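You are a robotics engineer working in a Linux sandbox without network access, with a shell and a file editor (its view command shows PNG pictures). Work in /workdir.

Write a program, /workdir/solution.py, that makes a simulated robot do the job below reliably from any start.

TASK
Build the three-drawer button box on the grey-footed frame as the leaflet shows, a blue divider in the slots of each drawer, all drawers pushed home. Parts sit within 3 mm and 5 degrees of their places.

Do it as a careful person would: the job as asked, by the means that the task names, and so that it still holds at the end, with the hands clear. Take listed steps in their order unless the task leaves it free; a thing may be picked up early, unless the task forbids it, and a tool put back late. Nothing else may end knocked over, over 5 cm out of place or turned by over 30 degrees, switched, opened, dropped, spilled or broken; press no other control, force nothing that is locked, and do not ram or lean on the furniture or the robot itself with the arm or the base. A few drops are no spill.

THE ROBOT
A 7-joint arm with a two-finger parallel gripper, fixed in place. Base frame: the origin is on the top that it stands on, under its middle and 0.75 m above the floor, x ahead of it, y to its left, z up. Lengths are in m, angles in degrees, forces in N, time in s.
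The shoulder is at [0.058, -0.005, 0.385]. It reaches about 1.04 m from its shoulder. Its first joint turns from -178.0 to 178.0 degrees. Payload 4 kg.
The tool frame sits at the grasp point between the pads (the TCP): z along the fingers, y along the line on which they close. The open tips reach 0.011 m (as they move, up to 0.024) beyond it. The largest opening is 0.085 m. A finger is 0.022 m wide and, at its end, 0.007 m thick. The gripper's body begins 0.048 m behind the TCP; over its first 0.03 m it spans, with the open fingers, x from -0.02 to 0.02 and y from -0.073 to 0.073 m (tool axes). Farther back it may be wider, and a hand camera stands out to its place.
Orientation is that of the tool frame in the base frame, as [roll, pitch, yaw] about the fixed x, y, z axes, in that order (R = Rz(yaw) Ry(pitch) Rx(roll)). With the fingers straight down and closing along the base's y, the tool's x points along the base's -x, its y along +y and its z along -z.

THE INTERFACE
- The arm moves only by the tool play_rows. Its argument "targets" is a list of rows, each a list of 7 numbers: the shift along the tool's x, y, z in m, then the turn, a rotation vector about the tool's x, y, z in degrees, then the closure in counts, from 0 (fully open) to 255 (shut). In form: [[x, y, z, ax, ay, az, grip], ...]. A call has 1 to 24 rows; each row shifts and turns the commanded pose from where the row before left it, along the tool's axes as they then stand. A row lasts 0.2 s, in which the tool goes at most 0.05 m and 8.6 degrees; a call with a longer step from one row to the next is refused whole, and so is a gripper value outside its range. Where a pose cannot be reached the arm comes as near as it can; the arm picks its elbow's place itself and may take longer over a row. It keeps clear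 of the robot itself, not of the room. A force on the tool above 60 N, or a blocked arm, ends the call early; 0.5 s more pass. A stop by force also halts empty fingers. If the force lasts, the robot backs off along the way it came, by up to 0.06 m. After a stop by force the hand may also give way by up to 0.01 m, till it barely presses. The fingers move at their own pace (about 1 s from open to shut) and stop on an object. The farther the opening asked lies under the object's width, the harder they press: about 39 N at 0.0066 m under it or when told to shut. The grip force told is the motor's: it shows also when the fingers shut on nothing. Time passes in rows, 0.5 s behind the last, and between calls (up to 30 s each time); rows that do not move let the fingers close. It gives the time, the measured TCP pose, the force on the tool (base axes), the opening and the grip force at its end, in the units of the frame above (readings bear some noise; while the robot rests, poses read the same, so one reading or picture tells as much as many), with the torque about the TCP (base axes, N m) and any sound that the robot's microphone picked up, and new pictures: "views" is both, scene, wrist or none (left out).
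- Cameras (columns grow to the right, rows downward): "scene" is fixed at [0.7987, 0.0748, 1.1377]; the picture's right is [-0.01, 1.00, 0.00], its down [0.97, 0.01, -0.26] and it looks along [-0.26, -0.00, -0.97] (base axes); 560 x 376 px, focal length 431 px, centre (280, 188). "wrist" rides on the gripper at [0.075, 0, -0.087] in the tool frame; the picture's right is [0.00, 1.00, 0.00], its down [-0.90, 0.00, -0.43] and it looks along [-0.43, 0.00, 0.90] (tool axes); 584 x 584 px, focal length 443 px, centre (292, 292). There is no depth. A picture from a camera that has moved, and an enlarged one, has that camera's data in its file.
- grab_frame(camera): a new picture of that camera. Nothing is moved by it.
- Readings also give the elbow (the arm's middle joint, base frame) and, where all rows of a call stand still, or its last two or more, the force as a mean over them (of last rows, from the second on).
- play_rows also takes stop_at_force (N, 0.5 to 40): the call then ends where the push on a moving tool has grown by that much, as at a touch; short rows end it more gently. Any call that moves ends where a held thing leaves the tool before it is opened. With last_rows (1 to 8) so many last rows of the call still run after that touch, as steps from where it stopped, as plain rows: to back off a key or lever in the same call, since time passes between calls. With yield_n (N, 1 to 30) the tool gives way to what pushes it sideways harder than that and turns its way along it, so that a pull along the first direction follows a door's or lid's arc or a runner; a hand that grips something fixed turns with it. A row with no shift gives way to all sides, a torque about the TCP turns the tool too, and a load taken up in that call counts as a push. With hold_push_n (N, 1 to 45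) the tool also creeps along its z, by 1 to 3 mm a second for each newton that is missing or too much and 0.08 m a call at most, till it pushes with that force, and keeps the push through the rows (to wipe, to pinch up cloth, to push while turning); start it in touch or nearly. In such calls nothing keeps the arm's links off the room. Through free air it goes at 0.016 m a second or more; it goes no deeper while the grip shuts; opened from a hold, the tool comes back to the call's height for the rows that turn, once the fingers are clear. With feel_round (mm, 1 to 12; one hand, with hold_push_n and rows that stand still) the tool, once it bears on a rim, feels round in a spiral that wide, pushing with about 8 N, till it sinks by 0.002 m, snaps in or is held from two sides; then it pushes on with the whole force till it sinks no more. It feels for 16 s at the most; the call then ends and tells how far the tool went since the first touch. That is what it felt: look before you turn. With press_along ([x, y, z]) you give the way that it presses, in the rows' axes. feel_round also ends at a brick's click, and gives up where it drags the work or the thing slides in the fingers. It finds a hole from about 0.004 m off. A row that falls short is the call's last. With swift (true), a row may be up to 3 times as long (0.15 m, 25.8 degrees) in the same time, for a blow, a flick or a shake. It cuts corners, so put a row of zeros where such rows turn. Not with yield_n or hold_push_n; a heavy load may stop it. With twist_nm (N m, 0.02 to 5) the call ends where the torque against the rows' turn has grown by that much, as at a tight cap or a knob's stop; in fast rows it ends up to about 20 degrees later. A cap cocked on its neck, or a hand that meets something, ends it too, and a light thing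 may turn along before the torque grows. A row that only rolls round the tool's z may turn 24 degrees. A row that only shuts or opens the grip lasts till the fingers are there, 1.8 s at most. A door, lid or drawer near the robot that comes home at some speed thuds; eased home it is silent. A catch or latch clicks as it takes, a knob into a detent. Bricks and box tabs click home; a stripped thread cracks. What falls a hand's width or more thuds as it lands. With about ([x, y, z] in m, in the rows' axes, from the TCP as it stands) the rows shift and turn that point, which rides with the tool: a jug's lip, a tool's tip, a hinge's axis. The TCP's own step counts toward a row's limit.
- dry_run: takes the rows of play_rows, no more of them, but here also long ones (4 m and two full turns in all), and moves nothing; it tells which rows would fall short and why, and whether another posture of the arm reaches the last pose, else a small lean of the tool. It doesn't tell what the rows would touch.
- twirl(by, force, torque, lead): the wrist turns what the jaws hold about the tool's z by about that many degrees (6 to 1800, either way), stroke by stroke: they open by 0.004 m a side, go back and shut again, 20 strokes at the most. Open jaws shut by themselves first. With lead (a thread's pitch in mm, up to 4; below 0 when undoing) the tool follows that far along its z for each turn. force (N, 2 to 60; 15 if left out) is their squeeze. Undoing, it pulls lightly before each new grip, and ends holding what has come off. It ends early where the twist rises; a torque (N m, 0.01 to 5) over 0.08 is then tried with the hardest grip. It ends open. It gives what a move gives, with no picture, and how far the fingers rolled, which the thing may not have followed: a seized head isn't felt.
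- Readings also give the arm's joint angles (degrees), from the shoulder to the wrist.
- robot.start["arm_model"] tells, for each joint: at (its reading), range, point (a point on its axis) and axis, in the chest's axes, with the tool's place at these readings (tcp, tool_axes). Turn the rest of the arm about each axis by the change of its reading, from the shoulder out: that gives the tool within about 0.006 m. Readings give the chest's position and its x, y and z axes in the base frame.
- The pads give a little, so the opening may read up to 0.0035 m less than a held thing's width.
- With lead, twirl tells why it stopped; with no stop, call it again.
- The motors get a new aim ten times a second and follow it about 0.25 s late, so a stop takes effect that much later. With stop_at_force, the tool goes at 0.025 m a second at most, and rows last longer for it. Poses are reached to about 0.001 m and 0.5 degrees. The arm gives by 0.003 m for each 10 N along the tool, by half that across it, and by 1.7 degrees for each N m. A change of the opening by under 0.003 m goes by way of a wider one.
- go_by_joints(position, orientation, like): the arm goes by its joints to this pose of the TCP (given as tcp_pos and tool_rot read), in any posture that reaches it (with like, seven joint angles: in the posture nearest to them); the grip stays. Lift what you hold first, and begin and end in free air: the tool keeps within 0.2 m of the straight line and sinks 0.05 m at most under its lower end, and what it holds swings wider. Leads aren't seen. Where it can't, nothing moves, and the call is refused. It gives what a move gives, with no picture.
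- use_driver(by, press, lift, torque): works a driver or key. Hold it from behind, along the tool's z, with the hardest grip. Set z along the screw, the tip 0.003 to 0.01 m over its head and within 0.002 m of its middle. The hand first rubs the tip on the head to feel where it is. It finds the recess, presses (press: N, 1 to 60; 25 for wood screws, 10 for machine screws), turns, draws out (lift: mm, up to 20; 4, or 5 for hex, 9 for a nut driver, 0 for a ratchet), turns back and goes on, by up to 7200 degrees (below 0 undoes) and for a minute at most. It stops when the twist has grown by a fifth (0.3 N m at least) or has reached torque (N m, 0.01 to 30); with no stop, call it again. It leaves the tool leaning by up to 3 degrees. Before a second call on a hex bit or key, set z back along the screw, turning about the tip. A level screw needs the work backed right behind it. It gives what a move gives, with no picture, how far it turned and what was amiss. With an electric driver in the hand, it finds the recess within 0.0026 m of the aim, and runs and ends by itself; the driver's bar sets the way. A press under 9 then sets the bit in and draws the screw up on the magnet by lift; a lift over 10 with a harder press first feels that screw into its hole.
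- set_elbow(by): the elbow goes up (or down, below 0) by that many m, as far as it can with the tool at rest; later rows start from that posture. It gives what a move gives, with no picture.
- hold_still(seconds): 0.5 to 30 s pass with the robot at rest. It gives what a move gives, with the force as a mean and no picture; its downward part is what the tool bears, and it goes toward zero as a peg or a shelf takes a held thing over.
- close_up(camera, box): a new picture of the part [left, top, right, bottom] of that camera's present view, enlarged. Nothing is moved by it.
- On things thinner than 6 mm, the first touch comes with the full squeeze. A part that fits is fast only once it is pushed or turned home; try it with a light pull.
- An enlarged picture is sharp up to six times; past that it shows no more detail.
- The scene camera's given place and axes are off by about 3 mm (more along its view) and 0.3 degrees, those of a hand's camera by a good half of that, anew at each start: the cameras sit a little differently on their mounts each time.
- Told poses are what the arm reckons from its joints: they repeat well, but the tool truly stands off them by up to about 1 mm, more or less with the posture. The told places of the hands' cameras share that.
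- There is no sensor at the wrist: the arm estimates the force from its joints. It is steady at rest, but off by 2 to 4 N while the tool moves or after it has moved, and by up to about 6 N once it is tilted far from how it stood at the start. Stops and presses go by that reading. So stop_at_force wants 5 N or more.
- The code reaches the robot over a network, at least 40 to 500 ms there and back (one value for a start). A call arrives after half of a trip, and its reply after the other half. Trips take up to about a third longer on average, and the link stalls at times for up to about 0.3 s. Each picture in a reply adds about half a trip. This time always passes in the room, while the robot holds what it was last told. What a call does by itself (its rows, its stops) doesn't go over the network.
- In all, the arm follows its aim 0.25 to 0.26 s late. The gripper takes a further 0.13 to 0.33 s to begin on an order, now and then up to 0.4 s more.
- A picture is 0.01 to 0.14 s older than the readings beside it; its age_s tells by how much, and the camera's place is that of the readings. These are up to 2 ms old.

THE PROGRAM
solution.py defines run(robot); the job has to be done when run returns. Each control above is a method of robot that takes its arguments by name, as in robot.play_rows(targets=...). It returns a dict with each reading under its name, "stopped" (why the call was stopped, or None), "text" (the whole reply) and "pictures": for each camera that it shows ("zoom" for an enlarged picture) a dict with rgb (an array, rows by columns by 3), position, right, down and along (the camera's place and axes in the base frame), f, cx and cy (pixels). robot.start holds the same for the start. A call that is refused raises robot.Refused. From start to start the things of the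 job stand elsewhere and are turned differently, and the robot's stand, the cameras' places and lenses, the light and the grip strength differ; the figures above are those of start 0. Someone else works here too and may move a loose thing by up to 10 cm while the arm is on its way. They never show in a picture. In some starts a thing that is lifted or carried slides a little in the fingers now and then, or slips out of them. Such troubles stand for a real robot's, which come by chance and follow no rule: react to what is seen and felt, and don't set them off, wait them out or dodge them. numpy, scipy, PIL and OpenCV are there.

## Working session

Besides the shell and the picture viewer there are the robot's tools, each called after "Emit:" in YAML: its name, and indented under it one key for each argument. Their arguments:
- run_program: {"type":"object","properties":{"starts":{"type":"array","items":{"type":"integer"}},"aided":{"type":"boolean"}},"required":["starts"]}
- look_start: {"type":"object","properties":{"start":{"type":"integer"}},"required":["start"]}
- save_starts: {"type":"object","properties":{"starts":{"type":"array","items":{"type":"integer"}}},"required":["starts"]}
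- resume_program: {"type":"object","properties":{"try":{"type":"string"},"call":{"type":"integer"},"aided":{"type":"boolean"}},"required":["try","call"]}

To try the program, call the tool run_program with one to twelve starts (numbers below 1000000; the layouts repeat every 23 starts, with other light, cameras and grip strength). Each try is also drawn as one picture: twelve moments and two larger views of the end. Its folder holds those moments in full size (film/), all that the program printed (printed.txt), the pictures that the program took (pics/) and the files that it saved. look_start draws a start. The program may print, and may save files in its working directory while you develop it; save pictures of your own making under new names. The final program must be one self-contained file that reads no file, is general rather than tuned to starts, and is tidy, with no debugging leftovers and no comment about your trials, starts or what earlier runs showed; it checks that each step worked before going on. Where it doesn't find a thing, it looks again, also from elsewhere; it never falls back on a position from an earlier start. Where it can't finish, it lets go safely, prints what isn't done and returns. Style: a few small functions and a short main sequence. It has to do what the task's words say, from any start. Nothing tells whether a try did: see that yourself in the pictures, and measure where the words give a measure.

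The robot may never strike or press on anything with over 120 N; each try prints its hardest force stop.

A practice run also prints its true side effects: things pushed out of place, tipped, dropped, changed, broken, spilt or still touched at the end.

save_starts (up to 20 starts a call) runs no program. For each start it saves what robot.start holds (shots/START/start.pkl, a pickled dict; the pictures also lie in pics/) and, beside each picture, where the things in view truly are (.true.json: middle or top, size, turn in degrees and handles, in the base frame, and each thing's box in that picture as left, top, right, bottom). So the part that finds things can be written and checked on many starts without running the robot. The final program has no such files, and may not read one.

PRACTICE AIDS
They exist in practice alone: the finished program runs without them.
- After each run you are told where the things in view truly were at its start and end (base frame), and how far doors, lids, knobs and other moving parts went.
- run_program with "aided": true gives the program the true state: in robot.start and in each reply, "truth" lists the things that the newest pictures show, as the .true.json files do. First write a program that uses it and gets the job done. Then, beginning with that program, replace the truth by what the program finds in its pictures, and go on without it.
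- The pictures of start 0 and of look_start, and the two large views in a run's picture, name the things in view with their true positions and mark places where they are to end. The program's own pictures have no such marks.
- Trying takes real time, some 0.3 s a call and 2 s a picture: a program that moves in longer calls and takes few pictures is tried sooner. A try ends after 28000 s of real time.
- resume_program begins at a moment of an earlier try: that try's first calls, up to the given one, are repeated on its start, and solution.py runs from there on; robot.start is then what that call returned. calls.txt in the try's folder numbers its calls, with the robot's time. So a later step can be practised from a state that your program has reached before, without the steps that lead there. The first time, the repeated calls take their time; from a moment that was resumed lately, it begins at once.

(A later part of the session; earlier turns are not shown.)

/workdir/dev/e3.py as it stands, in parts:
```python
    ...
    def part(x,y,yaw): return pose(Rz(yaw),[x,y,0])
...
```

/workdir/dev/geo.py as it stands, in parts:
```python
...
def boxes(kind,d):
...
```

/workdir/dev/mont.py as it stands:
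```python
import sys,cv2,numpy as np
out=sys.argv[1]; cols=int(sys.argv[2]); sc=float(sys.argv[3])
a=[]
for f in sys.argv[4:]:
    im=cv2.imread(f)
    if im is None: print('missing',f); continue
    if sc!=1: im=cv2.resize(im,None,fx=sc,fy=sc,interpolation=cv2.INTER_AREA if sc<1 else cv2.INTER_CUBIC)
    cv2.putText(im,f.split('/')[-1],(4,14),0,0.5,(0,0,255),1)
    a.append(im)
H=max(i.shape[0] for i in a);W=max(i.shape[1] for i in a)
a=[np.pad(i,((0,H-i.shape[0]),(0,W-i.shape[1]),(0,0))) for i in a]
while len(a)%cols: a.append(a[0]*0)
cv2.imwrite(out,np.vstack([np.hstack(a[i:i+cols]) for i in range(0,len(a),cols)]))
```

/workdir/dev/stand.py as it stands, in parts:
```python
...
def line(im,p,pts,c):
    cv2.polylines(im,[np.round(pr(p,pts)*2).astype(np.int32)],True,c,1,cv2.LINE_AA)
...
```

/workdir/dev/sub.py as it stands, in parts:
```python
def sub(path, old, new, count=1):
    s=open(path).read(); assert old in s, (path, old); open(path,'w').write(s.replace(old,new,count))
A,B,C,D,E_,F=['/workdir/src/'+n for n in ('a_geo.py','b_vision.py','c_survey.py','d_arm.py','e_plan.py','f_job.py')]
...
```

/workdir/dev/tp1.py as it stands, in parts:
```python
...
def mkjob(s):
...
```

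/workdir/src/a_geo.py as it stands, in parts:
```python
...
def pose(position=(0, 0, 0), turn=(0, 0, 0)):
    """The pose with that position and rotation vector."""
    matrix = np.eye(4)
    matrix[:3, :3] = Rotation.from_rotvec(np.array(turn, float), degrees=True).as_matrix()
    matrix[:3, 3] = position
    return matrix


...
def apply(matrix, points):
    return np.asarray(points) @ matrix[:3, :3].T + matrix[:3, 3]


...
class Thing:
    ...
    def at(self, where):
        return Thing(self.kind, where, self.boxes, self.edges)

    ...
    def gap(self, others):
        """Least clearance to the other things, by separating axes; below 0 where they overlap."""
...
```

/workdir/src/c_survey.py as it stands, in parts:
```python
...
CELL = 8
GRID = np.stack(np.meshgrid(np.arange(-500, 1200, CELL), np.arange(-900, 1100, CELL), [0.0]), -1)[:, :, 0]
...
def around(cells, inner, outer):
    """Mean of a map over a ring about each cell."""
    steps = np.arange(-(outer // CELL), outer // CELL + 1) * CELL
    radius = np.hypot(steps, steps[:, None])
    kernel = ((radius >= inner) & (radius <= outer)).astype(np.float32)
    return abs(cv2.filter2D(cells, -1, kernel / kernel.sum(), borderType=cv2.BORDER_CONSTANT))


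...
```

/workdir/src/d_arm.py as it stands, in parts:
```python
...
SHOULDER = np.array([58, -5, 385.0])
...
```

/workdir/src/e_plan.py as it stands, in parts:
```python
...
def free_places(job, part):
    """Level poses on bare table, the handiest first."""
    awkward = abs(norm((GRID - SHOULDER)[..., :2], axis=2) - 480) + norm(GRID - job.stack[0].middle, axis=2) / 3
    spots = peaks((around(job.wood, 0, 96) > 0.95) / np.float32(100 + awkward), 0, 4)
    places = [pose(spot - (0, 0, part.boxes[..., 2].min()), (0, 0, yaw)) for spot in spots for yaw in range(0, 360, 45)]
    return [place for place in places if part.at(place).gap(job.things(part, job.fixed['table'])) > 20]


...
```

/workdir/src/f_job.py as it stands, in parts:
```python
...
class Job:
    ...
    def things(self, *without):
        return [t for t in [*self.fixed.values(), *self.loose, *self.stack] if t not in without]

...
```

```bash
cd /workdir && cat src/e_plan.py src/f_job.py
```

```text
# ---------------------------------------------------------------- planning

# Walls to pinch: the middle of the top edge, the direction, shifts along it, and depths of the fingertips.
FRAME_WALLS = [((58, 0, 50), 90, (0, 15), (34, 22)), ((-58, 0, 50), 90, (0, 15), (34, 22)), ((0, 58.5, 50), 0, (0, 22), (34, 22))]
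WALLS = {
    'frame': FRAME_WALLS,
    'base': FRAME_WALLS,
    'tray': [((x, y, 26), 90 * (y == 0), (0, 20), (18,)) for x, y in ((58, 0), (-58, 0), (0, 58.5), (0, -58.5))],
    'drawer': [((0, -56.5, 43), 0, (37, 34), (23, 17)), ((0, 56.5, 43), 0, (24,), (23,)),
               ((53.5, 0, 43), 90, (0, 25), (23,)), ((-53.5, 0, 43), 90, (0, 25), (23,))],
    'divider': [((0, 0, 38), 90, (0, 20, 32), (21, 14, 9))],
}
Grasp = collections.namedtuple('Grasp', 'cost opened closed roll')  # the tool in the part's frame, before and after
Target = collections.namedtuple('Target', 'host seat pull')     # a drawer goes in `pull` short of its seat
Plan = collections.namedtuple('Plan', 'cost part grasp target', defaults=(np.inf, None, None, None))


@functools.cache
def grasps(kind):
    """Ways to pinch a wall of a part. For more reach the hand may lean along the wall, or across it,
    which tips the part up as the fingers close."""
    found, part = [], Thing(kind, pose())
    for top, along, shifts, depths in WALLS[kind]:
        for shift, depth, turn, lean in itertools.product(sorted({*shifts, *np.negative(shifts)}), depths, (0, 180),
                                                          (0, 15, -15, 30, -30, 45, -45)):
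            pinch = pose(top, (0, 0, along)) @ pose((shift, 0, -depth / 2), (0, 0, turn))
            tool = pointing((0, 0, -depth / 2), 0, lean)
            tool = moved(tool, (-14 * tool[0, 2], 0, 11 * abs(tool[2, 0]) - 24 * tool[2, 2]))
            if hand(pinch @ tool, inner=2.5).grown((2, 0, 2)).gap([part]) < 0.2:
                continue
            for roll in (0, 10, -10, 20, -20, 28, -28):
                opened = pinch @ pose(turn=(roll, 0, 0)) @ tool
                tips_up = (opened @ inv(pinch @ tool))[2, 3] > 0 or kind == 'divider'
                if not roll or tips_up and hand(opened).gap([part]) > 1.5:
                    cost = abs(lean) / 15 + abs(abs(shift) - shifts[0]) / 20 + (depths[0] - depth) / 4 + abs(roll) * 0.6
                    cost += 1.5 * (shift * np.cos(np.radians(turn)) > 20)       # the camera would look past its end
                    found.append(Grasp(cost, opened, pinch @ tool, abs(roll)))
    return sorted(found, key=lambda grasp: grasp.cost)


def effort(tool, things):
    """How awkward it is to come down to a tool pose among those things; infinite where it can't be done."""
    cost = strain(tool) + strain(raised(tool, 60))
    if cost == np.inf:
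        return cost
    gap = min(hand(raised(tool, height), inner=1.5).gap(things) for height in (0, 60, 130))
    return cost + 10 / gap if gap > 2 else np.inf


def goal_of(target):
    return target.seat if target.host is None else target.host.pose @ target.seat


def entry_of(target):
    return goal_of(target) @ pose((0, -target.pull, 0))


def placing_effort(job, part, tool, target):
    """Effort of putting a part on a target, with the tool at that pose in the part's frame."""
    if part.at(entry_of(target)).gap(job.things(part, *job.stack * (target.host is not None))) < 3:
        return np.inf
    ends = [entry_of(target), goal_of(target)] if target.pull else [goal_of(target)]
    return max(effort(end @ tool, job.things(part)) for end in ends) + (30 - target.pull) / 10 * (target.pull > 0)


def targets_for(job, kind):
    """The ways in which a part of that kind can go onto the box."""
    host = [t for t in job.stack if t.kind in (('drawer',) if kind == 'divider' else ('base', 'frame'))][-1]
    turns = (0, 180) if kind in ('divider', 'tray') else (0,)
    pulls = (30, 15, 4) if kind == 'drawer' else (0,)
    return [Target(host, pose(SEATS[kind], (0, 0, turn)), pull) for turn in turns for pull in pulls]


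def best_transfer(job, parts, targets):
    """The cheapest plan that takes one of the parts from where it lies to one of the targets."""
    best = Plan()
    for part in parts:
        for grasp in grasps(part.kind):
            if grasp.cost > best.cost:
                break
            picking = grasp.cost + effort(part.pose @ grasp.opened, job.things(part))
            for target in targets if picking < best.cost else ():
                cost = picking + placing_effort(job, part, grasp.closed, target)
                if cost < best.cost:
                    best = Plan(cost, part, grasp, target)
    return best


def direct_plan(job, kind):
    return best_transfer(job, [t for t in job.loose if t.kind == kind], targets_for(job, kind))


def free_places(job, part):
    """Level poses on bare table, the handiest first."""
    awkward = abs(norm((GRID - SHOULDER)[..., :2], axis=2) - 480) + norm(GRID - job.stack[0].middle, axis=2) / 3
    spots = peaks((around(job.wood, 0, 96) > 0.95) / np.float32(100 + awkward), 0, 4)
    places = [pose(spot - (0, 0, part.boxes[..., 2].min()), (0, 0, yaw)) for spot in spots for yaw in range(0, 360, 45)]
    return [place for place in places if part.at(place).gap(job.things(part, job.fixed['table'])) > 20]


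def detour_plan(job, kind):
    """A plan that sets down the part itself, a neighbour or the bare base elsewhere, so that the step can be done."""
    def cost_with(part, where):
        here, part.pose = part.pose, where
        cost, part.pose = direct_plan(job, kind).cost, here
        return cost

    movable = sorted((t for t in job.loose if t.kind != 'divider'), key=lambda t: norm(t.middle - job.stack[0].middle))
    in_the_way = [t for t in movable if cost_with(t, raised(t.pose, 2000)) < np.inf]
    for part in in_the_way + [t for t in movable if t.kind == kind] + job.stack * (job.done == 0):
        plans = []
        for place in free_places(job, part):
            plan = best_transfer(job, [part], [Target(None, place, 0)])
            if plan.cost < np.inf:
                plans.append(plan._replace(cost=plan.cost + cost_with(part, place)))
            if sum(p.cost < np.inf for p in plans) == 6:
                break
        best = min(plans, key=lambda p: p.cost, default=Plan())
        if best.cost < np.inf:
            return best
    return Plan()


def clear_height(job, path, doubt=0):
    """The path, lifted where the hand or its load would otherwise pass close to something.
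    What can be moved counts as larger by the doubt."""
    things = [t if t in job.fixed.values() else t.grown(doubt) for t in job.things(job.held)]
    margin = 12 if job.held is None else 20
    for floor in range(int(min(p[2, 3] for p in path)), 520, 12):
        lifted = [within_reach(raised(p, max(0, floor - p[2, 3]))) for p in path]
        if all(job.gap_at(p, things) > margin for p in lifted):
            return lifted
    raise Trouble('no free way')


def viewpoint(job, thing, tool):
    """A pose a little above the tool pose, and turned like it, that gives a good view of the thing."""
    def cost(where):
        camera = Camera(job.arm.lens, where @ MOUNT, job.carried_at(where))
        _, normals, motion = camera.sight(thing, pose(thing.middle), job.things(thing, job.held), 2)
        rate = np.einsum('ni,nij->nj', normals, motion)
        spread = np.sqrt(np.trace(inv(rate.T @ rate + np.diag(RESTING ** -2))))
        cut_off = np.mean(abs(camera.project(thing.grown(8).corners) - camera.centre).max(1) > camera.centre.min())
        return 3 * spread + 60 / (len(rate) + 1) + 3 * cut_off + norm(where[:3, 3] - tool[:3, 3]) / 150

    level = spin(facing_of(tool))
    spots = [within_reach(moved(tool, apply(level, shift))) for shift in
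             itertools.product((-90, -45, 0, 45), (-100, -50, 0, 50, 100), (35, 65, 100, 150))]
    things = job.things(job.held)
    free = [s for s in spots if min(job.gap_at(s, things), job.gap_at(s, [thing.grown((60, 60, 0))])) > 15]
    return min(free, key=cost, default=within_reach(raised(tool, 200)))


# ---------------------------------------------------------------- looking

class Job:
    """What is known of the table: fixed things, loose parts, the box so far, and the part in the hand."""

    def __init__(self, robot):
        self.arm, self.loose, self.stack = Arm(robot), [], []
        self.fixed = {'stand': Thing('stand', pose()),
                      'table': Thing('table', pose(), block((-2000, 2000), (-2000, 2000), (-50, -6)))}
        self.held = self.grip = self.origin = self.wood = None
        self.box_seen = False
        self.misses = 0         # how often the present step's part has been tried in its seat

    @property
    def done(self):
        return max(0, len(self.stack) - 1)

    def things(self, *without):
        return [t for t in [*self.fixed.values(), *self.loose, *self.stack] if t not in without]

    def carried_at(self, tool):
        return [hand(tool)] + ([] if self.held is None else [self.held.at(tool @ self.grip)])

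    def gap_at(self, tool, things):
        return min(carried.gap(things) for carried in self.carried_at(tool))

    def missing(self):
        needed = collections.Counter(STEPS[self.done:] + [self.done] * (not self.box_seen))
        return needed - collections.Counter(t.kind for t in [*self.loose, self.held] if t)

    def move(self, thing, where):
        """Takes a thing's new pose; a part of the box takes the whole box along."""
        motion = where @ inv(thing.pose)
        for member in self.stack if thing in self.stack else [thing]:
            member.pose = motion @ member.pose

    def add(self, thing):
        if thing.kind == self.done:
            self.stack, self.box_seen = self.stack or [Thing('base', thing.pose)], True
            self.move(self.stack[0], thing.pose)
        else:
            self.loose.append(thing)

    def forget(self, thing):
        if thing in self.stack:
            self.box_seen = False
        self.loose = [t for t in self.loose if t is not thing]


def close_up(job, camera, view, spot):
    half = int(min(125 * view.scale(spot), view.size.min() / 2 - 1))
    u, v = np.clip(view.project(spot), half, view.size - half - 1).astype(int).tolist()
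    close = job.arm.view(camera, [u - half, v - half, u + half, v + half])
    close.blockers = view.blockers
    return close


def levelled(thing, height):
    return thing.at(pose((*thing.pose[:2, 3], height), (0, 0, heading(thing.pose[:3, 0]))))


def search_boxes(job, camera, view):
    """Identifies what stands at each likely spot, until no box part is missing."""
    frame, tray, drawer = (Thing(kind, pose()) for kind in ('frame', 'tray', 'drawer'))
    box = Thing(job.done, pose((0, 0, 8)))
    spots = box_spots(view)
    if job.done and not job.box_seen:
        spots = [job.stack[0].middle] + box_spots(view, job.stack[-1].middle[2] * 0.7) + spots
    for spot in spots:
        known = job.loose + job.stack * job.box_seen
        if set(job.missing()) - {'divider'} and all(norm((t.middle - spot)[:2]) > 60 for t in known):
            close = close_up(job, camera, view, spot + (0, 0, 25))
            found = identify(close, spot, [frame, tray, drawer, box], known, reach=36)
            if found.kind in ('frame', 0):
                found = identify(close, found.middle, [box if has_foot(close, found) else frame], known, reach=12)
            if found.share > GOOD and found.kind in job.missing():
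                job.add(levelled(found, 8 * (found.kind == job.done)))


def search_dividers(job, camera, view):
    """Picks the dividers out of each blue spot; three of them tell where their rack is."""
    for spot in divider_spots(view):
        if 'divider' not in job.missing():
            return
        close = close_up(job, camera, view, spot + (0, 0, 25))
        while 'divider' in job.missing():
            known = [t for t in job.loose + job.stack if t.kind == 'divider']
            found = identify(blue_only(close, colour_levels(view)[0], known), spot, [Thing('divider', pose((0, 0, 6)))],
                             job.loose + job.stack, reach=66)
            if found.share < 0.5 or found.surplus < 10:
                break
            job.add(levelled(found, 6))
            if len(known) == 2 and not job.done:
                job.fixed['rack'] = Thing('rack', pose(np.mean([t.pose[:3, 3] for t in known + [found]], 0) * (1, 1, 0),
                                                       (0, 0, heading(found.pose[:3, 0]))))


def park(job, turn, lean):
    """Draws the arm in toward its stand, clear of the scene camera's view, with the wrist camera looking out."""
    arm = job.arm
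    bearing = np.clip(heading(1000 * np.array(arm.robot.start['pictures']['scene']['position']) - SHOULDER) + turn, -100, 70)
    goal = pointing(apply(spin(bearing), (360, 0, 450)) + SHOULDER * (1, 1, 0), bearing, lean)
    if arm.tool[2, 3] < 360:
        arm.follow(within_reach(raised(arm.tool, 360 - arm.tool[2, 3])))
    arm.swing(goal)


def survey(job):
    """Looks for everything that is missing, with both cameras and from one place after another."""
    for place in [None] * bool(job.stack) + [(0, 25), (-50, 35), (50, 35), (0, 55), (0, 0)]:
        if place:
            park(job, *place)
        else:
            travel(job, within_reach(raised(job.arm.tool, 140)))
        for camera in ('scene', 'wrist') if place else ('wrist', 'scene'):
            view = job.arm.view(camera)
            view.blockers = job.carried_at(job.arm.tool)
            if camera == 'scene' and place:
                job.wood = table_maps(view, 0)[0]
                leaflet = find_leaflet(view)
                if leaflet.share > GOOD:
                    job.fixed['leaflet'] = leaflet.grown(8)
            search_boxes(job, camera, view)
            search_dividers(job, camera, view)
            if not job.missing() and 'leaflet' in job.fixed:
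                return


def look(job):
    """A wrist view, with the held part measured anew in it, since it may slide in the fingers."""
    view, tool, part = job.arm.view('wrist'), job.arm.tool, job.held
    if part is not None:
        if job.arm.width < 1:
            raise Trouble('the hand is empty')
        fit = in_hand(view, part.at(tool @ job.grip), tool, job.things())
        if fit.count and fit.share < 0.4:
            raise Slid(f'the {part.kind} cannot be made out in the fingers')
        part.pose, job.grip = fit.pose, inv(tool) @ fit.pose
        view.blockers.append(fit.grown(1))
    return view


def refresh(job, view, things, reach, slack=RESTING):
    """Measures anew those of the things that the view shows well."""
    for thing in things:
        fit = locate(view, thing, (reach, reach, 0, 0, 0, 2), job.things(thing), slack)
        if fit.share > GOOD and fit.surplus > 25:
            thing.pose = fit.pose


def sight(job, thing, tool, doubt=(100, 100, 0)):
    """Goes to look at a thing with the hand turned as at that tool pose, and measures it."""
    travel(job, viewpoint(job, thing, tool), doubt)
    view = look(job)
    perched = thing.kind == 'divider' and thing.gap(job.stack) > 5      # it may stand on the rack, or on the table
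    fit = locate(view, thing, (16, 16, 12 if perched else 1, 0, 0, 7), job.things(thing))
    if fit.share < GOOD:
        job.forget(thing)
        raise Trouble(f'the {thing.kind} is not where it was')
    job.move(thing, fit.pose)
    refresh(job, view, [t for t in job.loose if t is not thing and t.kind != 'divider'], 10)
    return view


# ---------------------------------------------------------------- handling

DITHERS = [(0, 0, 0), (0, 0, 0), (0.8, 0, 0), (-0.8, 0, 0), (0, -0.8, 0)]     # added to the aim, try by try


def travel(job, goal, doubt=0, down=True):
    """Goes up, across just clear of everything, and down to the goal, or else stays above it."""
    path = clear_height(job, route(job.arm.tool, goal), doubt)
    job.arm.follow(path[0], *path, path[-1], *[goal, goal] * down)


def pinch(job, part, grasp):
    """Closes the fingers on a wall of the part; gives where the part should then be, in the tool's frame."""
    arm, tool = job.arm, part.pose @ grasp.opened
    travel(job, tool, down=False)
    if arm.ease(tool, step=5) > 3:
        raise Trouble(f'the fingers met something on the way to the {part.kind}')
    miss = offset(tool, arm.tool) * (1, 0, 1, 0, 1, 0)
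    arm.grip(SHUT)
    job.forget(part)
    if not 1.5 < arm.width < 5.5 + grasp.roll / 3:
        raise Trouble(f'the fingers did not close on the wall of the {part.kind}')
    return inv(grasp.closed @ pose(miss[:3], miss[3:]))


def fetch(job, part, grasp):
    """Pinches a part, notes how it shows in the fingers, and lifts it off."""
    arm = job.arm
    arm.grip(AJAR)
    if abs(arm.joints[2]) > 50 or abs(arm.joints[4]) > 90:
        arm.follow(within_reach(raised(arm.tool, 360 - arm.tool[2, 3])))
        above = part.pose @ grasp.opened
        arm.swing(within_reach(raised(above, 360 - above[2, 3])))
    sight(job, part, raised(part.pose @ grasp.opened, 20))
    if part in job.stack or part.gap(job.stack) > 3:
        job.origin = part.pose
    grip = pinch(job, part, grasp)
    view = arm.view('wrist')
    fit = locate(view, part.at(arm.tool @ grip), (0, 2, 0, 0, 0, 0), job.things(part), FIRM, arm.tool)
    if part.kind != 'divider':
        slack = FIRM + SLIDING * (0.5 + grasp.roll / 8)
        fit = traced(view, locate(view, fit, (1.5, 0, grasp.roll / 8, 0, 0, 0), (), slack, arm.tool))
    job.held, job.grip, part.edges = part, inv(arm.tool) @ fit.pose, fit.edges
    arm.follow(raised(arm.tool, 20), step=8)


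def let_go(job, where):
    part, job.held = job.held, None
    part.pose, part.edges = where, None
    job.arm.grip(AJAR)
    if part in job.stack:
        job.box_seen = True
    else:
        job.loose.append(part)


def set_down(job, place):
    """Lowers the held part until it bears, allowing that it may hang low in the fingers, and lets go."""
    travel(job, raised(place, 45) @ inv(job.grip), (0, 0, 45))
    job.arm.ease(raised(place, -1) @ inv(job.grip), step=4, force=10)
    let_go(job, place)


def way_in(kind, target):
    """Offsets from the seat, in the axes of the host, through which a part goes home.
    A close-fitting part goes in tilted, its low end first and then against its wall, which makes room for the other."""
    out = -target.pull
    if kind == 'drawer':
        return [pose((-2.3, out, 54), (0, 4, 0)), *2 * [pose((-2.3, out, 45.5), (0, 4, 0))],
                *2 * [pose((0.9, out, 45.5), (0, 4, 0))], pose((1.2, out, 39)), pose((0, out, 30)), pose((0, out, 2)),
                *3 * [pose((0, 0.8, 2))], pose((0, 0.8, -1))]
    if kind == 'divider':
        return [pose((0, -3, 46), (-5, 0, 0)), *2 * [pose((0, -3, 37), (-5, 0, 0))],
                *2 * [pose((0, 0.7, 37), (-5, 0, 0))], pose((0, 1, 32)), pose((0, 0.7, -1))]
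    return [pose((0, 0, 13)), pose((0, 0, -1))]


def insert(job, target):
    """Lowers the held part into its seat, sliding a drawer home, and checks that it sits there."""
    arm, part, way = job.arm, job.held, way_in(job.held.kind, target)

    def tool_at(step):
        return target.host.pose @ pose(DITHERS[job.misses % len(DITHERS)]) @ step @ target.seat @ inv(job.grip)

    sight(job, target.host, raised(tool_at(way[0]), -10))
    travel(job, raised(tool_at(way[0]), 4))
    refresh(job, look(job), [target.host], 3, KNOWN)
    arm.settle(tool_at(way[0]))
    arm.ease(*map(tool_at, way[1:]))
    job.misses += 1
    look(job)
    if part.error(goal_of(target)) > 3.5:
        raise Trouble(f'the {part.kind} did not go home')


def check(job, part, target):
    """Looks at the part that was let go, and counts it to the box if it sits in its place."""
    view = sight(job, part, job.arm.tool, 0)
    if part.kind in ('drawer', 'divider'):
        refresh(job, view, [target.host], 4)
    part.pose[2, 3] = max(part.pose[2, 3], goal_of(target)[2, 3])       # it cannot be lower than its seat
    if part.error(goal_of(target)) > 2.5:
        raise Trouble(f'the {part.kind} is not in its place')
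    job.forget(part)
    job.stack.append(part)
    job.misses = 0


def take(job, kind):
    """Gets a part of that kind into the hand; where none can be taken to the box, something is moved first."""
    plan = direct_plan(job, kind)
    if plan.part is None:
        survey(job)
        plan = detour_plan(job, kind)
        if plan.part is not None:
            fetch(job, plan.part, plan.grasp)
            set_down(job, plan.target.seat)
            plan = direct_plan(job, kind)
    if plan.part is None:
        raise Trouble(f'no way to take a {kind} to the box')
    fetch(job, plan.part, plan.grasp)


def install(job, kind):
    """One step of the leaflet."""
    if not job.box_seen:
        raise Trouble('the grey-footed frame is not to be seen')
    if job.held is None:
        take(job, kind)
    part = job.held
    target = min(targets_for(job, kind), key=lambda t: placing_effort(job, part, inv(job.grip), t))
    insert(job, target)
    let_go(job, part.pose)
    check(job, part, target)


def recover(job, put_back):
    """Gets the hand clear, puts a held part back if asked to, and looks for whatever is missing."""
    arm = job.arm
    if job.held is None or arm.width < 1:
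        job.held = None
        arm.grip(AJAR)
    arm.follow(clear_height(job, [arm.tool])[0], step=10)
    if put_back and job.held is not None:
        set_down(job, job.origin)
    if job.missing():
        survey(job)


def run(robot):
    job, troubles = Job(robot), []
    survey(job)
    while job.done < len(STEPS) and len(troubles) < 10:
        try:
            if troubles:
                recover(job, put_back=isinstance(troubles[-1], Slid) or job.misses % 3 == 0 < job.misses)
            install(job, STEPS[job.done])
            troubles = []
        except Trouble as trouble:
            print(f'Step {job.done + 1}: {trouble}')
            troubles.append(trouble)
    if troubles:
        print('Not done:', ', '.join(STEPS[job.done:]))
        if job.held is not None:
            set_down(job, job.origin)
    job.arm.follow(within_reach(raised(job.arm.tool, 100)))
```

```bash
cd /workdir && cat dev/tp1.py dev/debug.py dev/build.sh dev/replay.py dev/load.py dev/x1.py dev/sub.py; ls runs; nproc
```

```text
exec(open('dev/load.py').read())
class Rb: pass
def mkjob(s):
    d=pickle.load(open(f'shots/{s}/start.pkl','rb')); rb=Rb(); rb.start=d
    job=Job(rb); p=d['pictures']['scene']
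    w=pose(1000*np.asarray(p['position'])); w[:3,:3]=Rotation.from_matrix(np.array([p['right'],p['down'],p['along']]).T).as_matrix()
    v=View(p,w); job.fixed['leaflet']=find_leaflet(v).grown(8); job.wood=table_maps(v,0)[0]
    for t in json.load(open(f'shots/{s}/pics/000_scene.true.json'))['things']:
        k=KN.get(t['name'])
        if not k: continue
        P=pose((t['centre'][0]*1000,t['centre'][1]*1000,0),(0,0,t['yaw']))@pose({'base':(0,-2,8),'drawer':(0,9,0),'divider':(0,0,6)}.get(k,(0,0,0)))
        if k=='base': job.stack=[Thing(k,P)]; job.box_seen=True
        else: job.loose.append(Thing(k,P))
    dv=[t for t in job.loose if t.kind=='divider']
    job.fixed['rack']=Thing('rack',raised(dv[1].pose,-6))
    return job
def lean(g): return round(np.degrees(np.arcsin(g[2,0])))
def desc(p):
    g=p.grasp; roll=norm(offset(g.opened,g.closed)[3:]); l=lean(g.closed)
    return f'{p.cost:.1f}'+(f' L{l}' if l else '')+(f' R{roll:.0f}' if roll>1 else '')+(f' p{p.target.pull}' if 0<p.target.pull<30 else '')
def sim(job):
    out=[]
    for kind in STEPS:
        p=direct_plan(job,kind); pre=''
        if p.cost==np.inf:
            q=detour_plan(job,kind)
            if q.cost<np.inf:
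                pre=f'[move {q.part.kind} {desc(q)} to {q.target.seat[:2,3]}] '; q.part.pose=q.target.seat; p=direct_plan(job,kind)
        if p.cost==np.inf: p=Plan(0,[t for t in job.loose if t.kind==kind][0],None,targets_for(job,kind)[0]); out.append(f'{kind[:3]} ***NONE***')
        else: out.append(f'{pre}{kind[:3]} {desc(p)}')
        cell=norm((GRID-p.part.middle)[...,:2],axis=2)<100; job.wood=np.where(cell,1,job.wood).astype(np.float32)
        job.forget(p.part); p.part.pose=goal_of(p.target); job.stack.append(p.part)
    return out
if __name__=='__main__':
    t0=time.time(); print({k:len(grasps(k)) for k in WALLS},time.time()-t0)
    for s in map(int,sys.argv[1:]):
        job=mkjob(s); t0=time.time()
        print(s,' | '.join(sim(job)),f'{time.time()-t0:.1f}s')


# ================= DEBUG LAYER (development builds only) =================
import pickle as _pk, time as _tm, sys as _sy
np.set_printoptions(suppress=True, precision=1, linewidth=200)
_S = {'n': 0, 'clock': 0, 'calls': 0, 't0': _tm.time(), 'log': [], 'job': None}
def _p(*a): print(f"[{_S['clock']:6.1f} c{_S['calls']}]", *a)
def _ps(T):
    return f"{T[:3,3]} yaw {heading(T[:3,0]):.2f} tilt {np.degrees(T[2,0]):.2f},{np.degrees(T[2,1]):.2f}"
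class _Proxy:
    def __init__(s, r): s._r = r; s.start = r.start; s.Refused = r.Refused
    def __getattr__(s, name):
        f = getattr(s._r, name)
        def g(**kw):
            _S['calls'] += 1
            try: r = f(**kw)
            except s.Refused as e:
                _p('REFUSED', name, str(e)[:200]); _S['log'].append((name, kw, e.args)); raise
            _S['log'].append((name, kw, r)); _S['clock'] = r.get('clock', _S['clock']); _S['last'] = r
            if r.get('stopped'): _p('   STOP', r['stopped'][:60], r.get('force'), r.get('tcp_pos'), r.get('joint angles'))
            extra = [l for l in r['text'].split('\n') if any(w in l.lower() for w in ('sound', 'heard', 'thud', 'click', 'short'))]
            if extra: _p('   TEXT', extra)
            return r
        return g
_view0 = Arm.view
def _view(self, camera, box=None):
    v = _view0(self, camera, box); r = _S['last']['pictures']
    _S['n'] += 1; v.n = _S['n']; v.canvas = cv2.resize((r['zoom'] if box else r[camera])['rgb'][..., ::-1], None, fx=1.5, fy=1.5, interpolation=cv2.INTER_CUBIC)
    if not _S.get('quiet'): cv2.imwrite(f'v{v.n:03d}.jpg', v.canvas)
    return v
Arm.view = _view
def _draw(view, t, others):
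    px, nm, _ = view.sight(t, pose(), others)
    if len(px) and not _S.get('quiet'):
        miss, c = view.nearest_edges(px, nm, 2)
        for p, ok in zip(px, (abs(miss) < 1) & (c > 0.015)):
            cv2.circle(view.canvas, tuple(np.round((p * 1.5 + .25) * 4).astype(int)), 4, (0, 255, 0) if ok else (0, 0, 255), -1, cv2.LINE_AA, 2)
        cv2.imwrite(f'v{view.n:03d}.jpg', view.canvas)
    return len(px)
_locate0, _identify0 = locate, identify
def locate(view, thing, reach, others=(), slack=RESTING, pivot=None):
    t = _locate0(view, thing, reach, others, slack, pivot)
    who = _sy._getframe(1).f_code.co_name
    if who not in ('__init__', 'identify', 'slid_box', 'in_hand', '<listcomp>', '<genexpr>') and (t.share > 0 or who != 'refresh'):
        n = _draw(view, t, others) if who != 'refresh' or t.share > GOOD else t.count
        if who != 'refresh' or n > 60 and (thing in _S['job'].stack or norm(offset(thing.pose, t.pose)[:3]) > 7 and t.share > GOOD):
            d = offset(thing.pose, t.pose) if pivot is None else offset(pivot, t.pose @ inv(thing.pose) @ pivot)
            _p(f'   v{view.n} {who} {t.kind} share {t.share:.2f} n {n:.0f} d {d[:3]} {np.round(d[3:],2).tolist()}', _ps(t.pose) if who != 'look' else '')
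    return t
def identify(view, spot, rests, others=(), reach=30):
    t = _identify0(view, spot, rests, others, reach); n = _draw(view, t, others)
    _p(f'   v{view.n} identify {t.kind} share {t.share:.2f} n {n}', _ps(t.pose)); return t
_in_hand0 = in_hand
def in_hand(view, held, tool, others):
    try: t = _in_hand0(view, held, tool, others)
    except Slid:
        _draw(view, held, others); _p(f'   v{view.n} in_hand {held.kind} TOO FAR'); raise
    n = _draw(view, t, others); d = offset(tool, t.pose @ inv(held.pose) @ tool)
    _p(f'   v{view.n} in_hand {t.kind} share {t.share:.2f} n {n} d {d[:3]} {np.round(d[3:],2).tolist()}', 'SLID' if abs(d[[0,2,4]]).max() > .2 else '', strip_marks(view, tool) if t.kind == 'divider' else ''); return t
_ease0 = Arm.ease
def _ease(self, *a, **k):
    goal = a[-1]; d0 = offset(self.tool, goal); r = _ease0(self, *a, **k)
    d = offset(self.tool, goal); _p(f"   ease {norm(d0[:3]):.0f} left {goal[:3,3]-self.tool[:3,3]} {d[3:]} F {_S['last']['force']}"); return r
Arm.ease = _ease
def _trace(name, show):
    f = globals()[name]
    def g(job, *a, **k):
        _S['job'] = job; _p(name, show(job, *a, **k)); return f(job, *a, **k)
    globals()[name] = g
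_trace('fetch', lambda j, p, g: f"{p.kind} {p.pose[:2,3]} at {g.closed[:3,3]} lean {np.degrees(np.arcsin(g.closed[2,0])):.0f} roll {norm(offset(g.opened,g.closed)[3:]):.0f} joints {j.arm.joints}")
_trace('insert', lambda j, t: f"{j.held.kind} pull {t.pull} misses {j.misses} w {j.arm.width:.1f} joints {j.arm.joints}")
_trace('let_go', lambda j, w: f"joints {j.arm.joints} ideal {posture(j.arm.tool)}")
_trace('survey', lambda j: dict(j.missing()))
_trace('park', lambda j, *a: a)
_trace('set_down', lambda j, p: _ps(p))
_err0 = Thing.error
def _err(self, where):
    e = _err0(self, where); d = offset(where, self.pose); who = _sy._getframe(1).f_code.co_name
    if who not in ('<lambda>', 'in_hand', 'look', 'slid_box'): _p(f'   {who} error {self.kind} {e:.1f} {d[:3]} {d[3:]}')
    return e
Thing.error = _err
_run0 = run
def run(robot):
    try: _run0(_Proxy(robot))
    finally:
        _p('END real', round(_tm.time() - _S['t0']), 'done', _S['job'].done if _S['job'] else None)
        if not _S.get('quiet'): _pk.dump((robot.start, _S['log']), open('log.pkl', 'wb'))
#!/bin/bash
cd /workdir; cat src/*.py > solution.py; [ "$1" = final ] || cat dev/debug.py $1 >> solution.py; python3 -c "import solution" && wc -l solution.py; rm -rf __pycache__
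"""Replays the survey offline on the pictures of an earlier run."""
import pickle, sys
exec(open('/workdir/dev/load.py').read())
def load(run):
    start, log = pickle.load(open(f'/workdir/runs/{run}/log.pkl','rb'))
    views=[]; arm=None
    class R: pass
    last=start; rb=R(); rb.start=start; mount=Arm(rb).mount
    for name,kw,r in log:
        if isinstance(r,dict) and 'tcp_pos' in r: last=r
        if isinstance(r,dict) and r.get('pictures'):
            for k,p in r['pictures'].items():
                r=last
                cam = kw.get('camera',k)
                tool = pose(1000*np.array(r['tcp_pos'])); tool[:3,:3]=Rotation.from_euler('xyz',r['tool_rot'],degrees=True).as_matrix()
                where = tool@mount
                if cam=='scene':
                    where = pose(1000*np.asarray(p['position'])); where[:3,:3]=Rotation.from_matrix(np.array([p['right'],p['down'],p['along']]).T).as_matrix()
                views.append((p,where,tool,1000*r['gripper_width'],cam))
    return start, log, views
def getview(views,n):
    p,where,tool,w,cam=views[n-1]; v=View(p,where,[hand(tool,w)]); v.rgb=p['rgb']; v.tool=tool; v.width=w; return v
def draw(v,things,name,others=()):
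    c=cv2.resize(v.rgb[...,::-1],None,fx=1.5,fy=1.5,interpolation=cv2.INTER_CUBIC)
    for t in things:
        px,nm,_=v.sight(t,pose(),others)
        if len(px)==0: continue
        miss,ct=v.nearest_edges(px,nm,2)
        for p,ok in zip(px,(abs(miss)<1)&(ct>0.015)):
            cv2.circle(c,tuple(np.round((p*1.5+.25)*4).astype(int)),4,(0,255,0) if ok else (0,0,255),-1,cv2.LINE_AA,2)
    cv2.imwrite(name,c)
def ps(T): return f"{T[:3,3]} yaw {heading(T[:3,0]):.2f} tilt {np.degrees(T[2,0]):.2f},{np.degrees(T[2,1]):.2f}"
np.set_printoptions(suppress=True, precision=1, linewidth=200)
def fileview(path):
    j=json.load(open(path+'.json')); rgb=cv2.imread(path+'.png')[...,::-1].copy(); j['rgb']=rgb
    where = pose(1000*np.asarray(j['position'])); where[:3,:3]=Rotation.from_matrix(np.array([j['right'],j['down'],j['along']]).T).as_matrix()
    tool=where@inv(MOUNT); v=View(j,where,[hand(tool,3)]); v.rgb=rgb; v.tool=tool; return v
def plot(series,lo,hi,h=200,sx=2):
    c=np.full((h,len(series[0])*sx,3),255,np.uint8)
    for y in np.arange(np.ceil(lo*5)/5,hi,0.2): cv2.line(c,(0,int((hi-y)/(hi-lo)*h)),(c.shape[1],int((hi-y)/(hi-lo)*h)),(0,0,0) if abs(y)<1e-6 else (225,225,225))
    for x in range(0,len(series[0]),50): cv2.line(c,(x*sx,0),(x*sx,h),(225,225,225))
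    for s,col in zip(series,[(255,0,0),(0,0,255),(0,160,0),(0,140,255)]):
        cv2.polylines(c,[np.c_[np.arange(len(s))*sx,(hi-np.array(s))/(hi-lo)*h].astype(np.int32)],False,col)
    return c
import glob,pickle,json,time,sys
for _f in sorted(glob.glob('/workdir/src/*.py')): exec(compile(open(_f).read(),_f,'exec'))
np.set_printoptions(suppress=True,precision=1,linewidth=200)
KN={'grey-footed drawer frame':'base','white drawer frame':'frame','white top tray':'tray','frosted drawer':'drawer','blue divider':'divider'}
def run(robot):
    r=_Proxy(robot)
    def go(dz,n=1,views=None):
        kw={'views':views} if views else {}
        q=r.play_rows(targets=[[0,0,dz/1000/n,0,0,0,255]]*n+[[0,0,0,0,0,0,255]]*3,**kw)
        print(q['tcp_pos'],q['tool_rot'],q['force'],q['ft_torque'],q['gripper_width'],q['stopped']); return q
    go(0)
    go(8,3)
    for k in range(22): q=go(2,1,'wrist' if k in (3,8,12,21) else None)
    print(q['text'])
def sub(path, old, new, count=1):
    s=open(path).read(); assert old in s, (path, old); open(path,'w').write(s.replace(old,new,count))
A,B,C,D,E_,F=['/workdir/src/'+n for n in ('a_geo.py','b_vision.py','c_survey.py','d_arm.py','e_plan.py','f_job.py')]
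G='/workdir/dev/debug.py'
002_start1
004_start0
005_start0
006_start0
007_start0
008_start0
009_start0
010_start0
011_start0
012_start0
013_start0
014_start0
015_start2
016_start2
016_start4
2
```

View /workdir/start0/pics/000_scene.png

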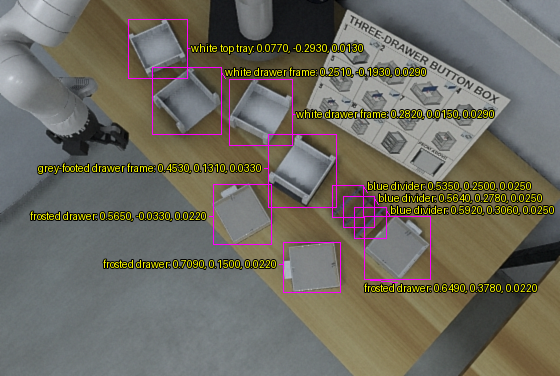

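```bash
cd /workdir && cat > /tmp/fp.py <<'EOF'
exec(open('dev/tp1.py').read().split("if __name__")[0])
ims=[]
for s in (4,12,19,10):
    job=mkjob(s)
    im=cv2.cvtColor((np.clip(job.wood,0,1)*200).astype(np.uint8),cv2.COLOR_GRAY2BGR)
    im=cv2.resize(im,None,fx=3,fy=3,interpolation=cv2.INTER_NEAREST)
    def px(p): return ((np.asarray(p)[...,:2]-GRID[0,0,:2])/CELL*3).astype(np.int32)
    for t in job.things():
        if t.kind in ('table',): continue
        cv2.polylines(im,[cv2.convexHull(px(t.corners))],True,(0,0,255) if t.kind=='drawer' else (255,0,0) if t.kind=='base' else (0,160,0),1)
        if t.kind in ('drawer','base'): cv2.line(im,tuple(px(t.pose[:3,3])),tuple(px(apply(t.pose,(0,-90,0)))),(0,255,255),2)
    for r in (262,480,715): cv2.circle(im,tuple(px(SHOULDER)),int(r/CELL*3),(255,0,255),1)
    im=np.ascontiguousarray(im.transpose(1,0,2)); ims.append(im[100:600,60:700])
cv2.imwrite('/tmp/m108.png',np.vstack([np.hstack(ims[:2]),np.hstack(ims[2:])]))
EOF
python3 /tmp/fp.py; python3 dev/mont.py /tmp/m109.png 2 1.1 shots/4/pics/000_scene.png shots/12/pics/000_scene.png shots/19/pics/000_scene.png shots/10/pics/000_scene.png
```

```text
(no output)
```

View /tmp/m108.png

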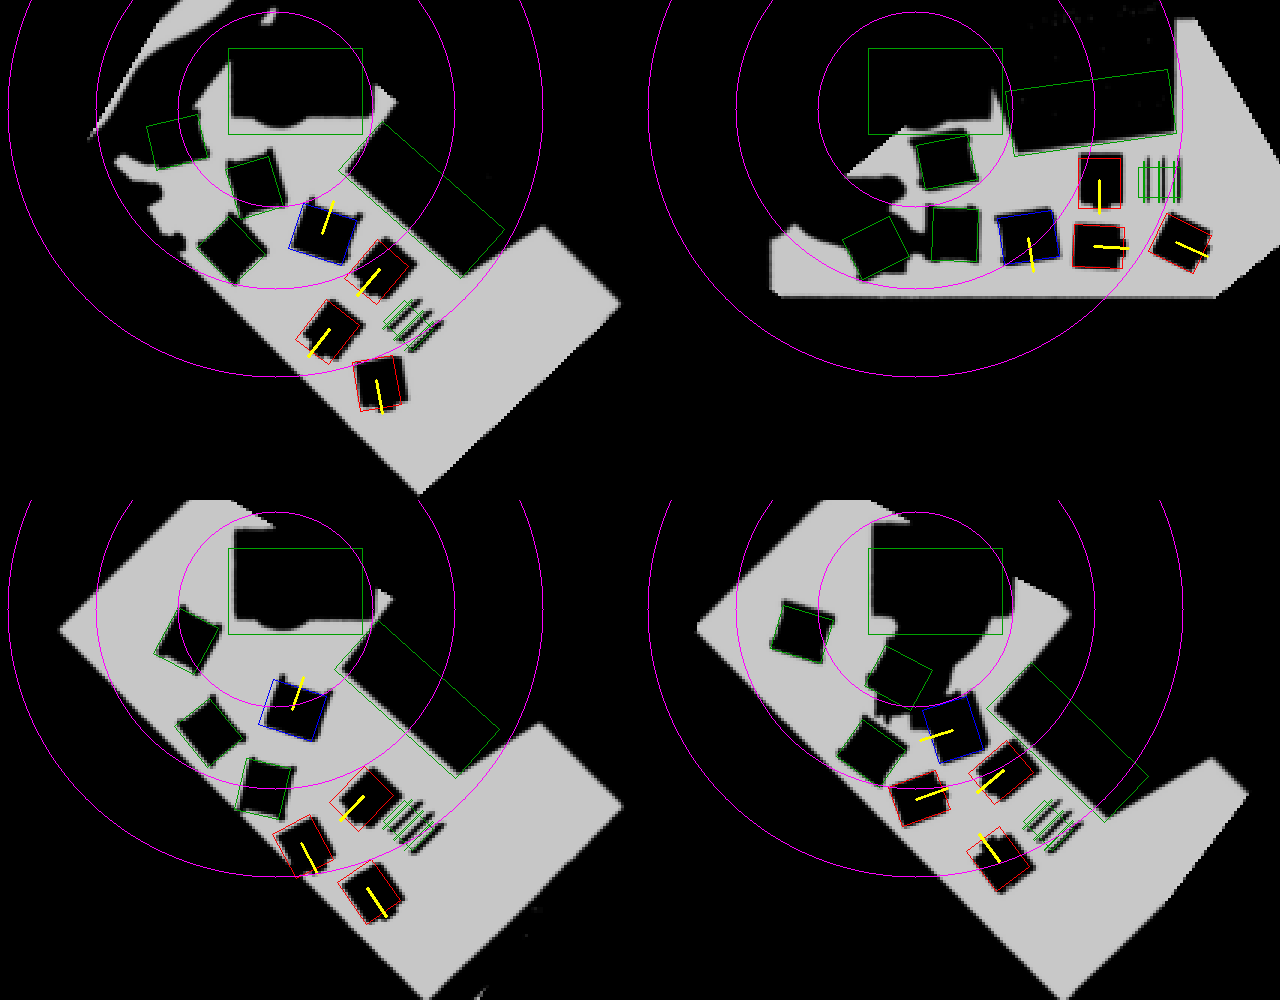

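View /tmp/m109.png

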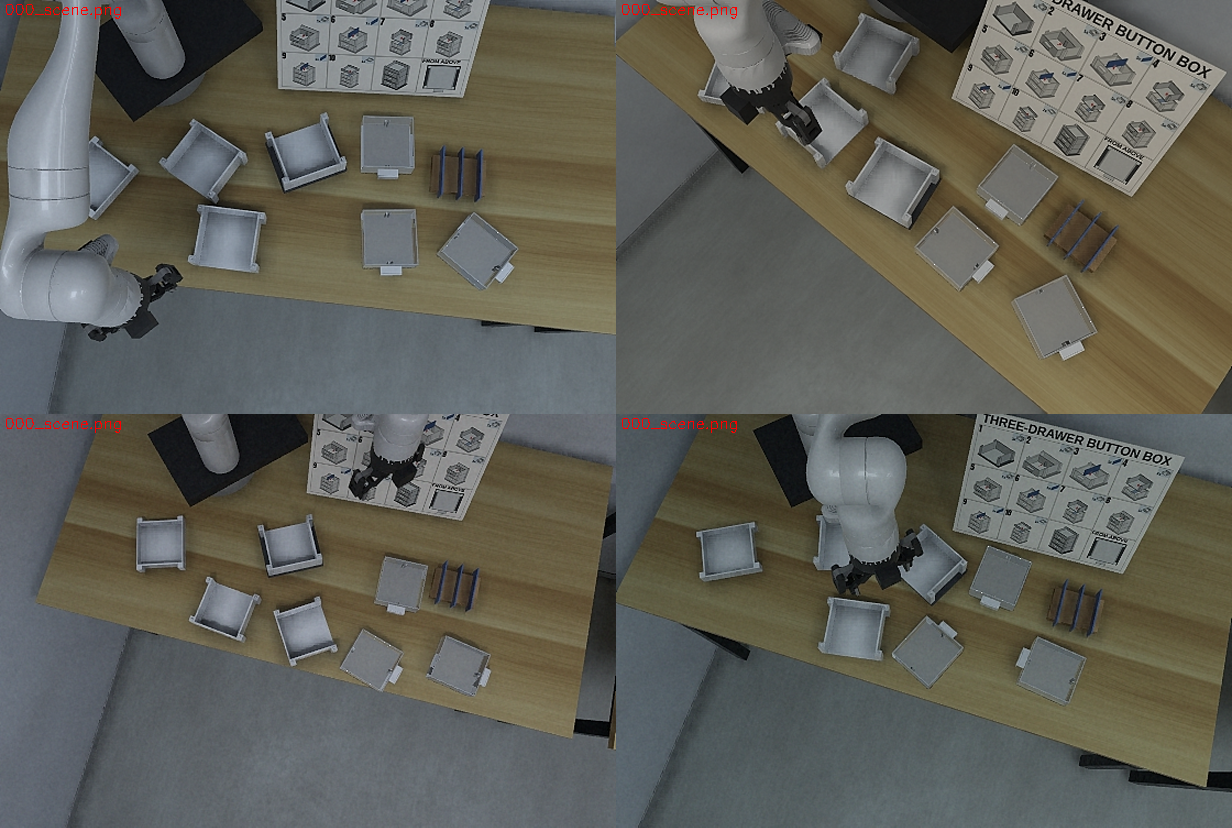

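```bash
cd /workdir && cat > /tmp/ed.py <<'EOF'
exec(open('dev/sub.py').read())
s=open(E_).read()
a=s.index('def free_places'); b=s.index('def detour_plan')
s=s[:a]+'''def free_places(job, part):
    """Level poses on bare table, at a few spots apart from each other, the handiest first."""
    cells = GRID[::2, ::2][around(job.wood, 0, 88)[::2, ::2] > 0.95]
    awkward = abs(norm((cells - SHOULDER)[:, :2], axis=1) - 480) + norm(cells - job.stack[0].middle, axis=1) / 3
    things, spots, places = job.things(part, job.fixed['table']), [], []
    for spot in cells[np.argsort(awkward)]:
        if len(spots) < 5 and all(norm(spot - other) > 70 for other in spots):
            turned = [pose(spot - (0, 0, part.boxes[..., 2].min()), (0, 0, yaw)) for yaw in range(0, 360, 45)]
            if all(part.at(place).gap(things) > 12 for place in turned[:4]):
                spots, places = spots + [spot], places + turned
    return places


'''+s[b:]
open(E_,'w').write(s)
EOF
python3 /tmp/ed.py; (python3 dev/tp1.py 4 12 19 10 > /tmp/o1.txt & python3 dev/tp1.py 1 5 13 15 > /tmp/o2.txt; wait); cat /tmp/o1.txt /tmp/o2.txt
```

```text
{'frame': 530, 'base': 530, 'tray': 664, 'drawer': 368, 'divider': 1470} 0.729224443435669
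4 dra 3.5 | div 2.7 | fra 1.2 | dra 3.5 | div 2.7 | fra 3.5 L-30 | [move drawer 5.3 L15 to [540.  60.]] dra 3.5 | div 5.1 L-15 | tra 2.0 14.9s
12 dra 2.1 | div 2.7 | fra 1.1 | dra 2.1 | div 2.8 | fra 3.1 L-30 | [move drawer 4.9 L15 to [268. 428.]] dra 2.1 | div 4.8 L-15 | tra 1.6 13.1s
19 dra 13.9 L-30 | div 3.8 L-15 | fra 1.1 | [move drawer 6.6 to [524. 108.]] dra 5.9 L-30 | div 3.8 L-15 | fra 1.1 | [move drawer 7.8 L15 to [524. 108.]] dra 5.6 L-30 | div 5.1 L-15 | tra 2.5 53.3s
10 dra 2.3 | div 2.7 | fra 1.1 | dra 2.3 | div 2.7 | fra 3.1 L-30 | [move drawer 2.8 to [524. 188.]] dra 2.1 | div 5.0 L15 | tra 2.0 22.6s
{'frame': 530, 'base': 530, 'tray': 664, 'drawer': 368, 'divider': 1470} 0.7200596332550049
1 dra 2.1 | div 2.7 | fra 1.1 | dra 2.1 | div 3.1 | fra 2.1 L-15 | [move drawer 4.8 L30 to [ 524. -116.]] dra 2.1 | div 9.5 R10 | tra 3.5 L-15 9.0s
5 dra 2.1 | div 2.7 | fra 2.2 L-15 | dra 2.5 | div 2.7 | fra 3.1 L-30 | [move drawer 5.3 L30 to [460. 268.]] dra 2.1 | div 5.0 L15 | tra 1.6 10.1s
13 [move frame 6.3 L-30 to [ 348. -260.]] dra 3.4 | div 2.7 | fra 1.1 | dra 3.1 | div 2.7 | fra 1.1 | dra 10.0 L30 | div 5.0 L-15 | tra 3.9 L-30 37.8s
15 dra 2.6 | div 3.4 | fra 1.1 | dra 2.6 | div 3.2 | fra 1.1 | [move drawer 6.7 L30 to [524. 108.]] dra 2.1 | div 5.0 L-15 | tra 1.9 9.0s
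```

```bash
cd /workdir && dev/build.sh
```

```text
1196 solution.py
```

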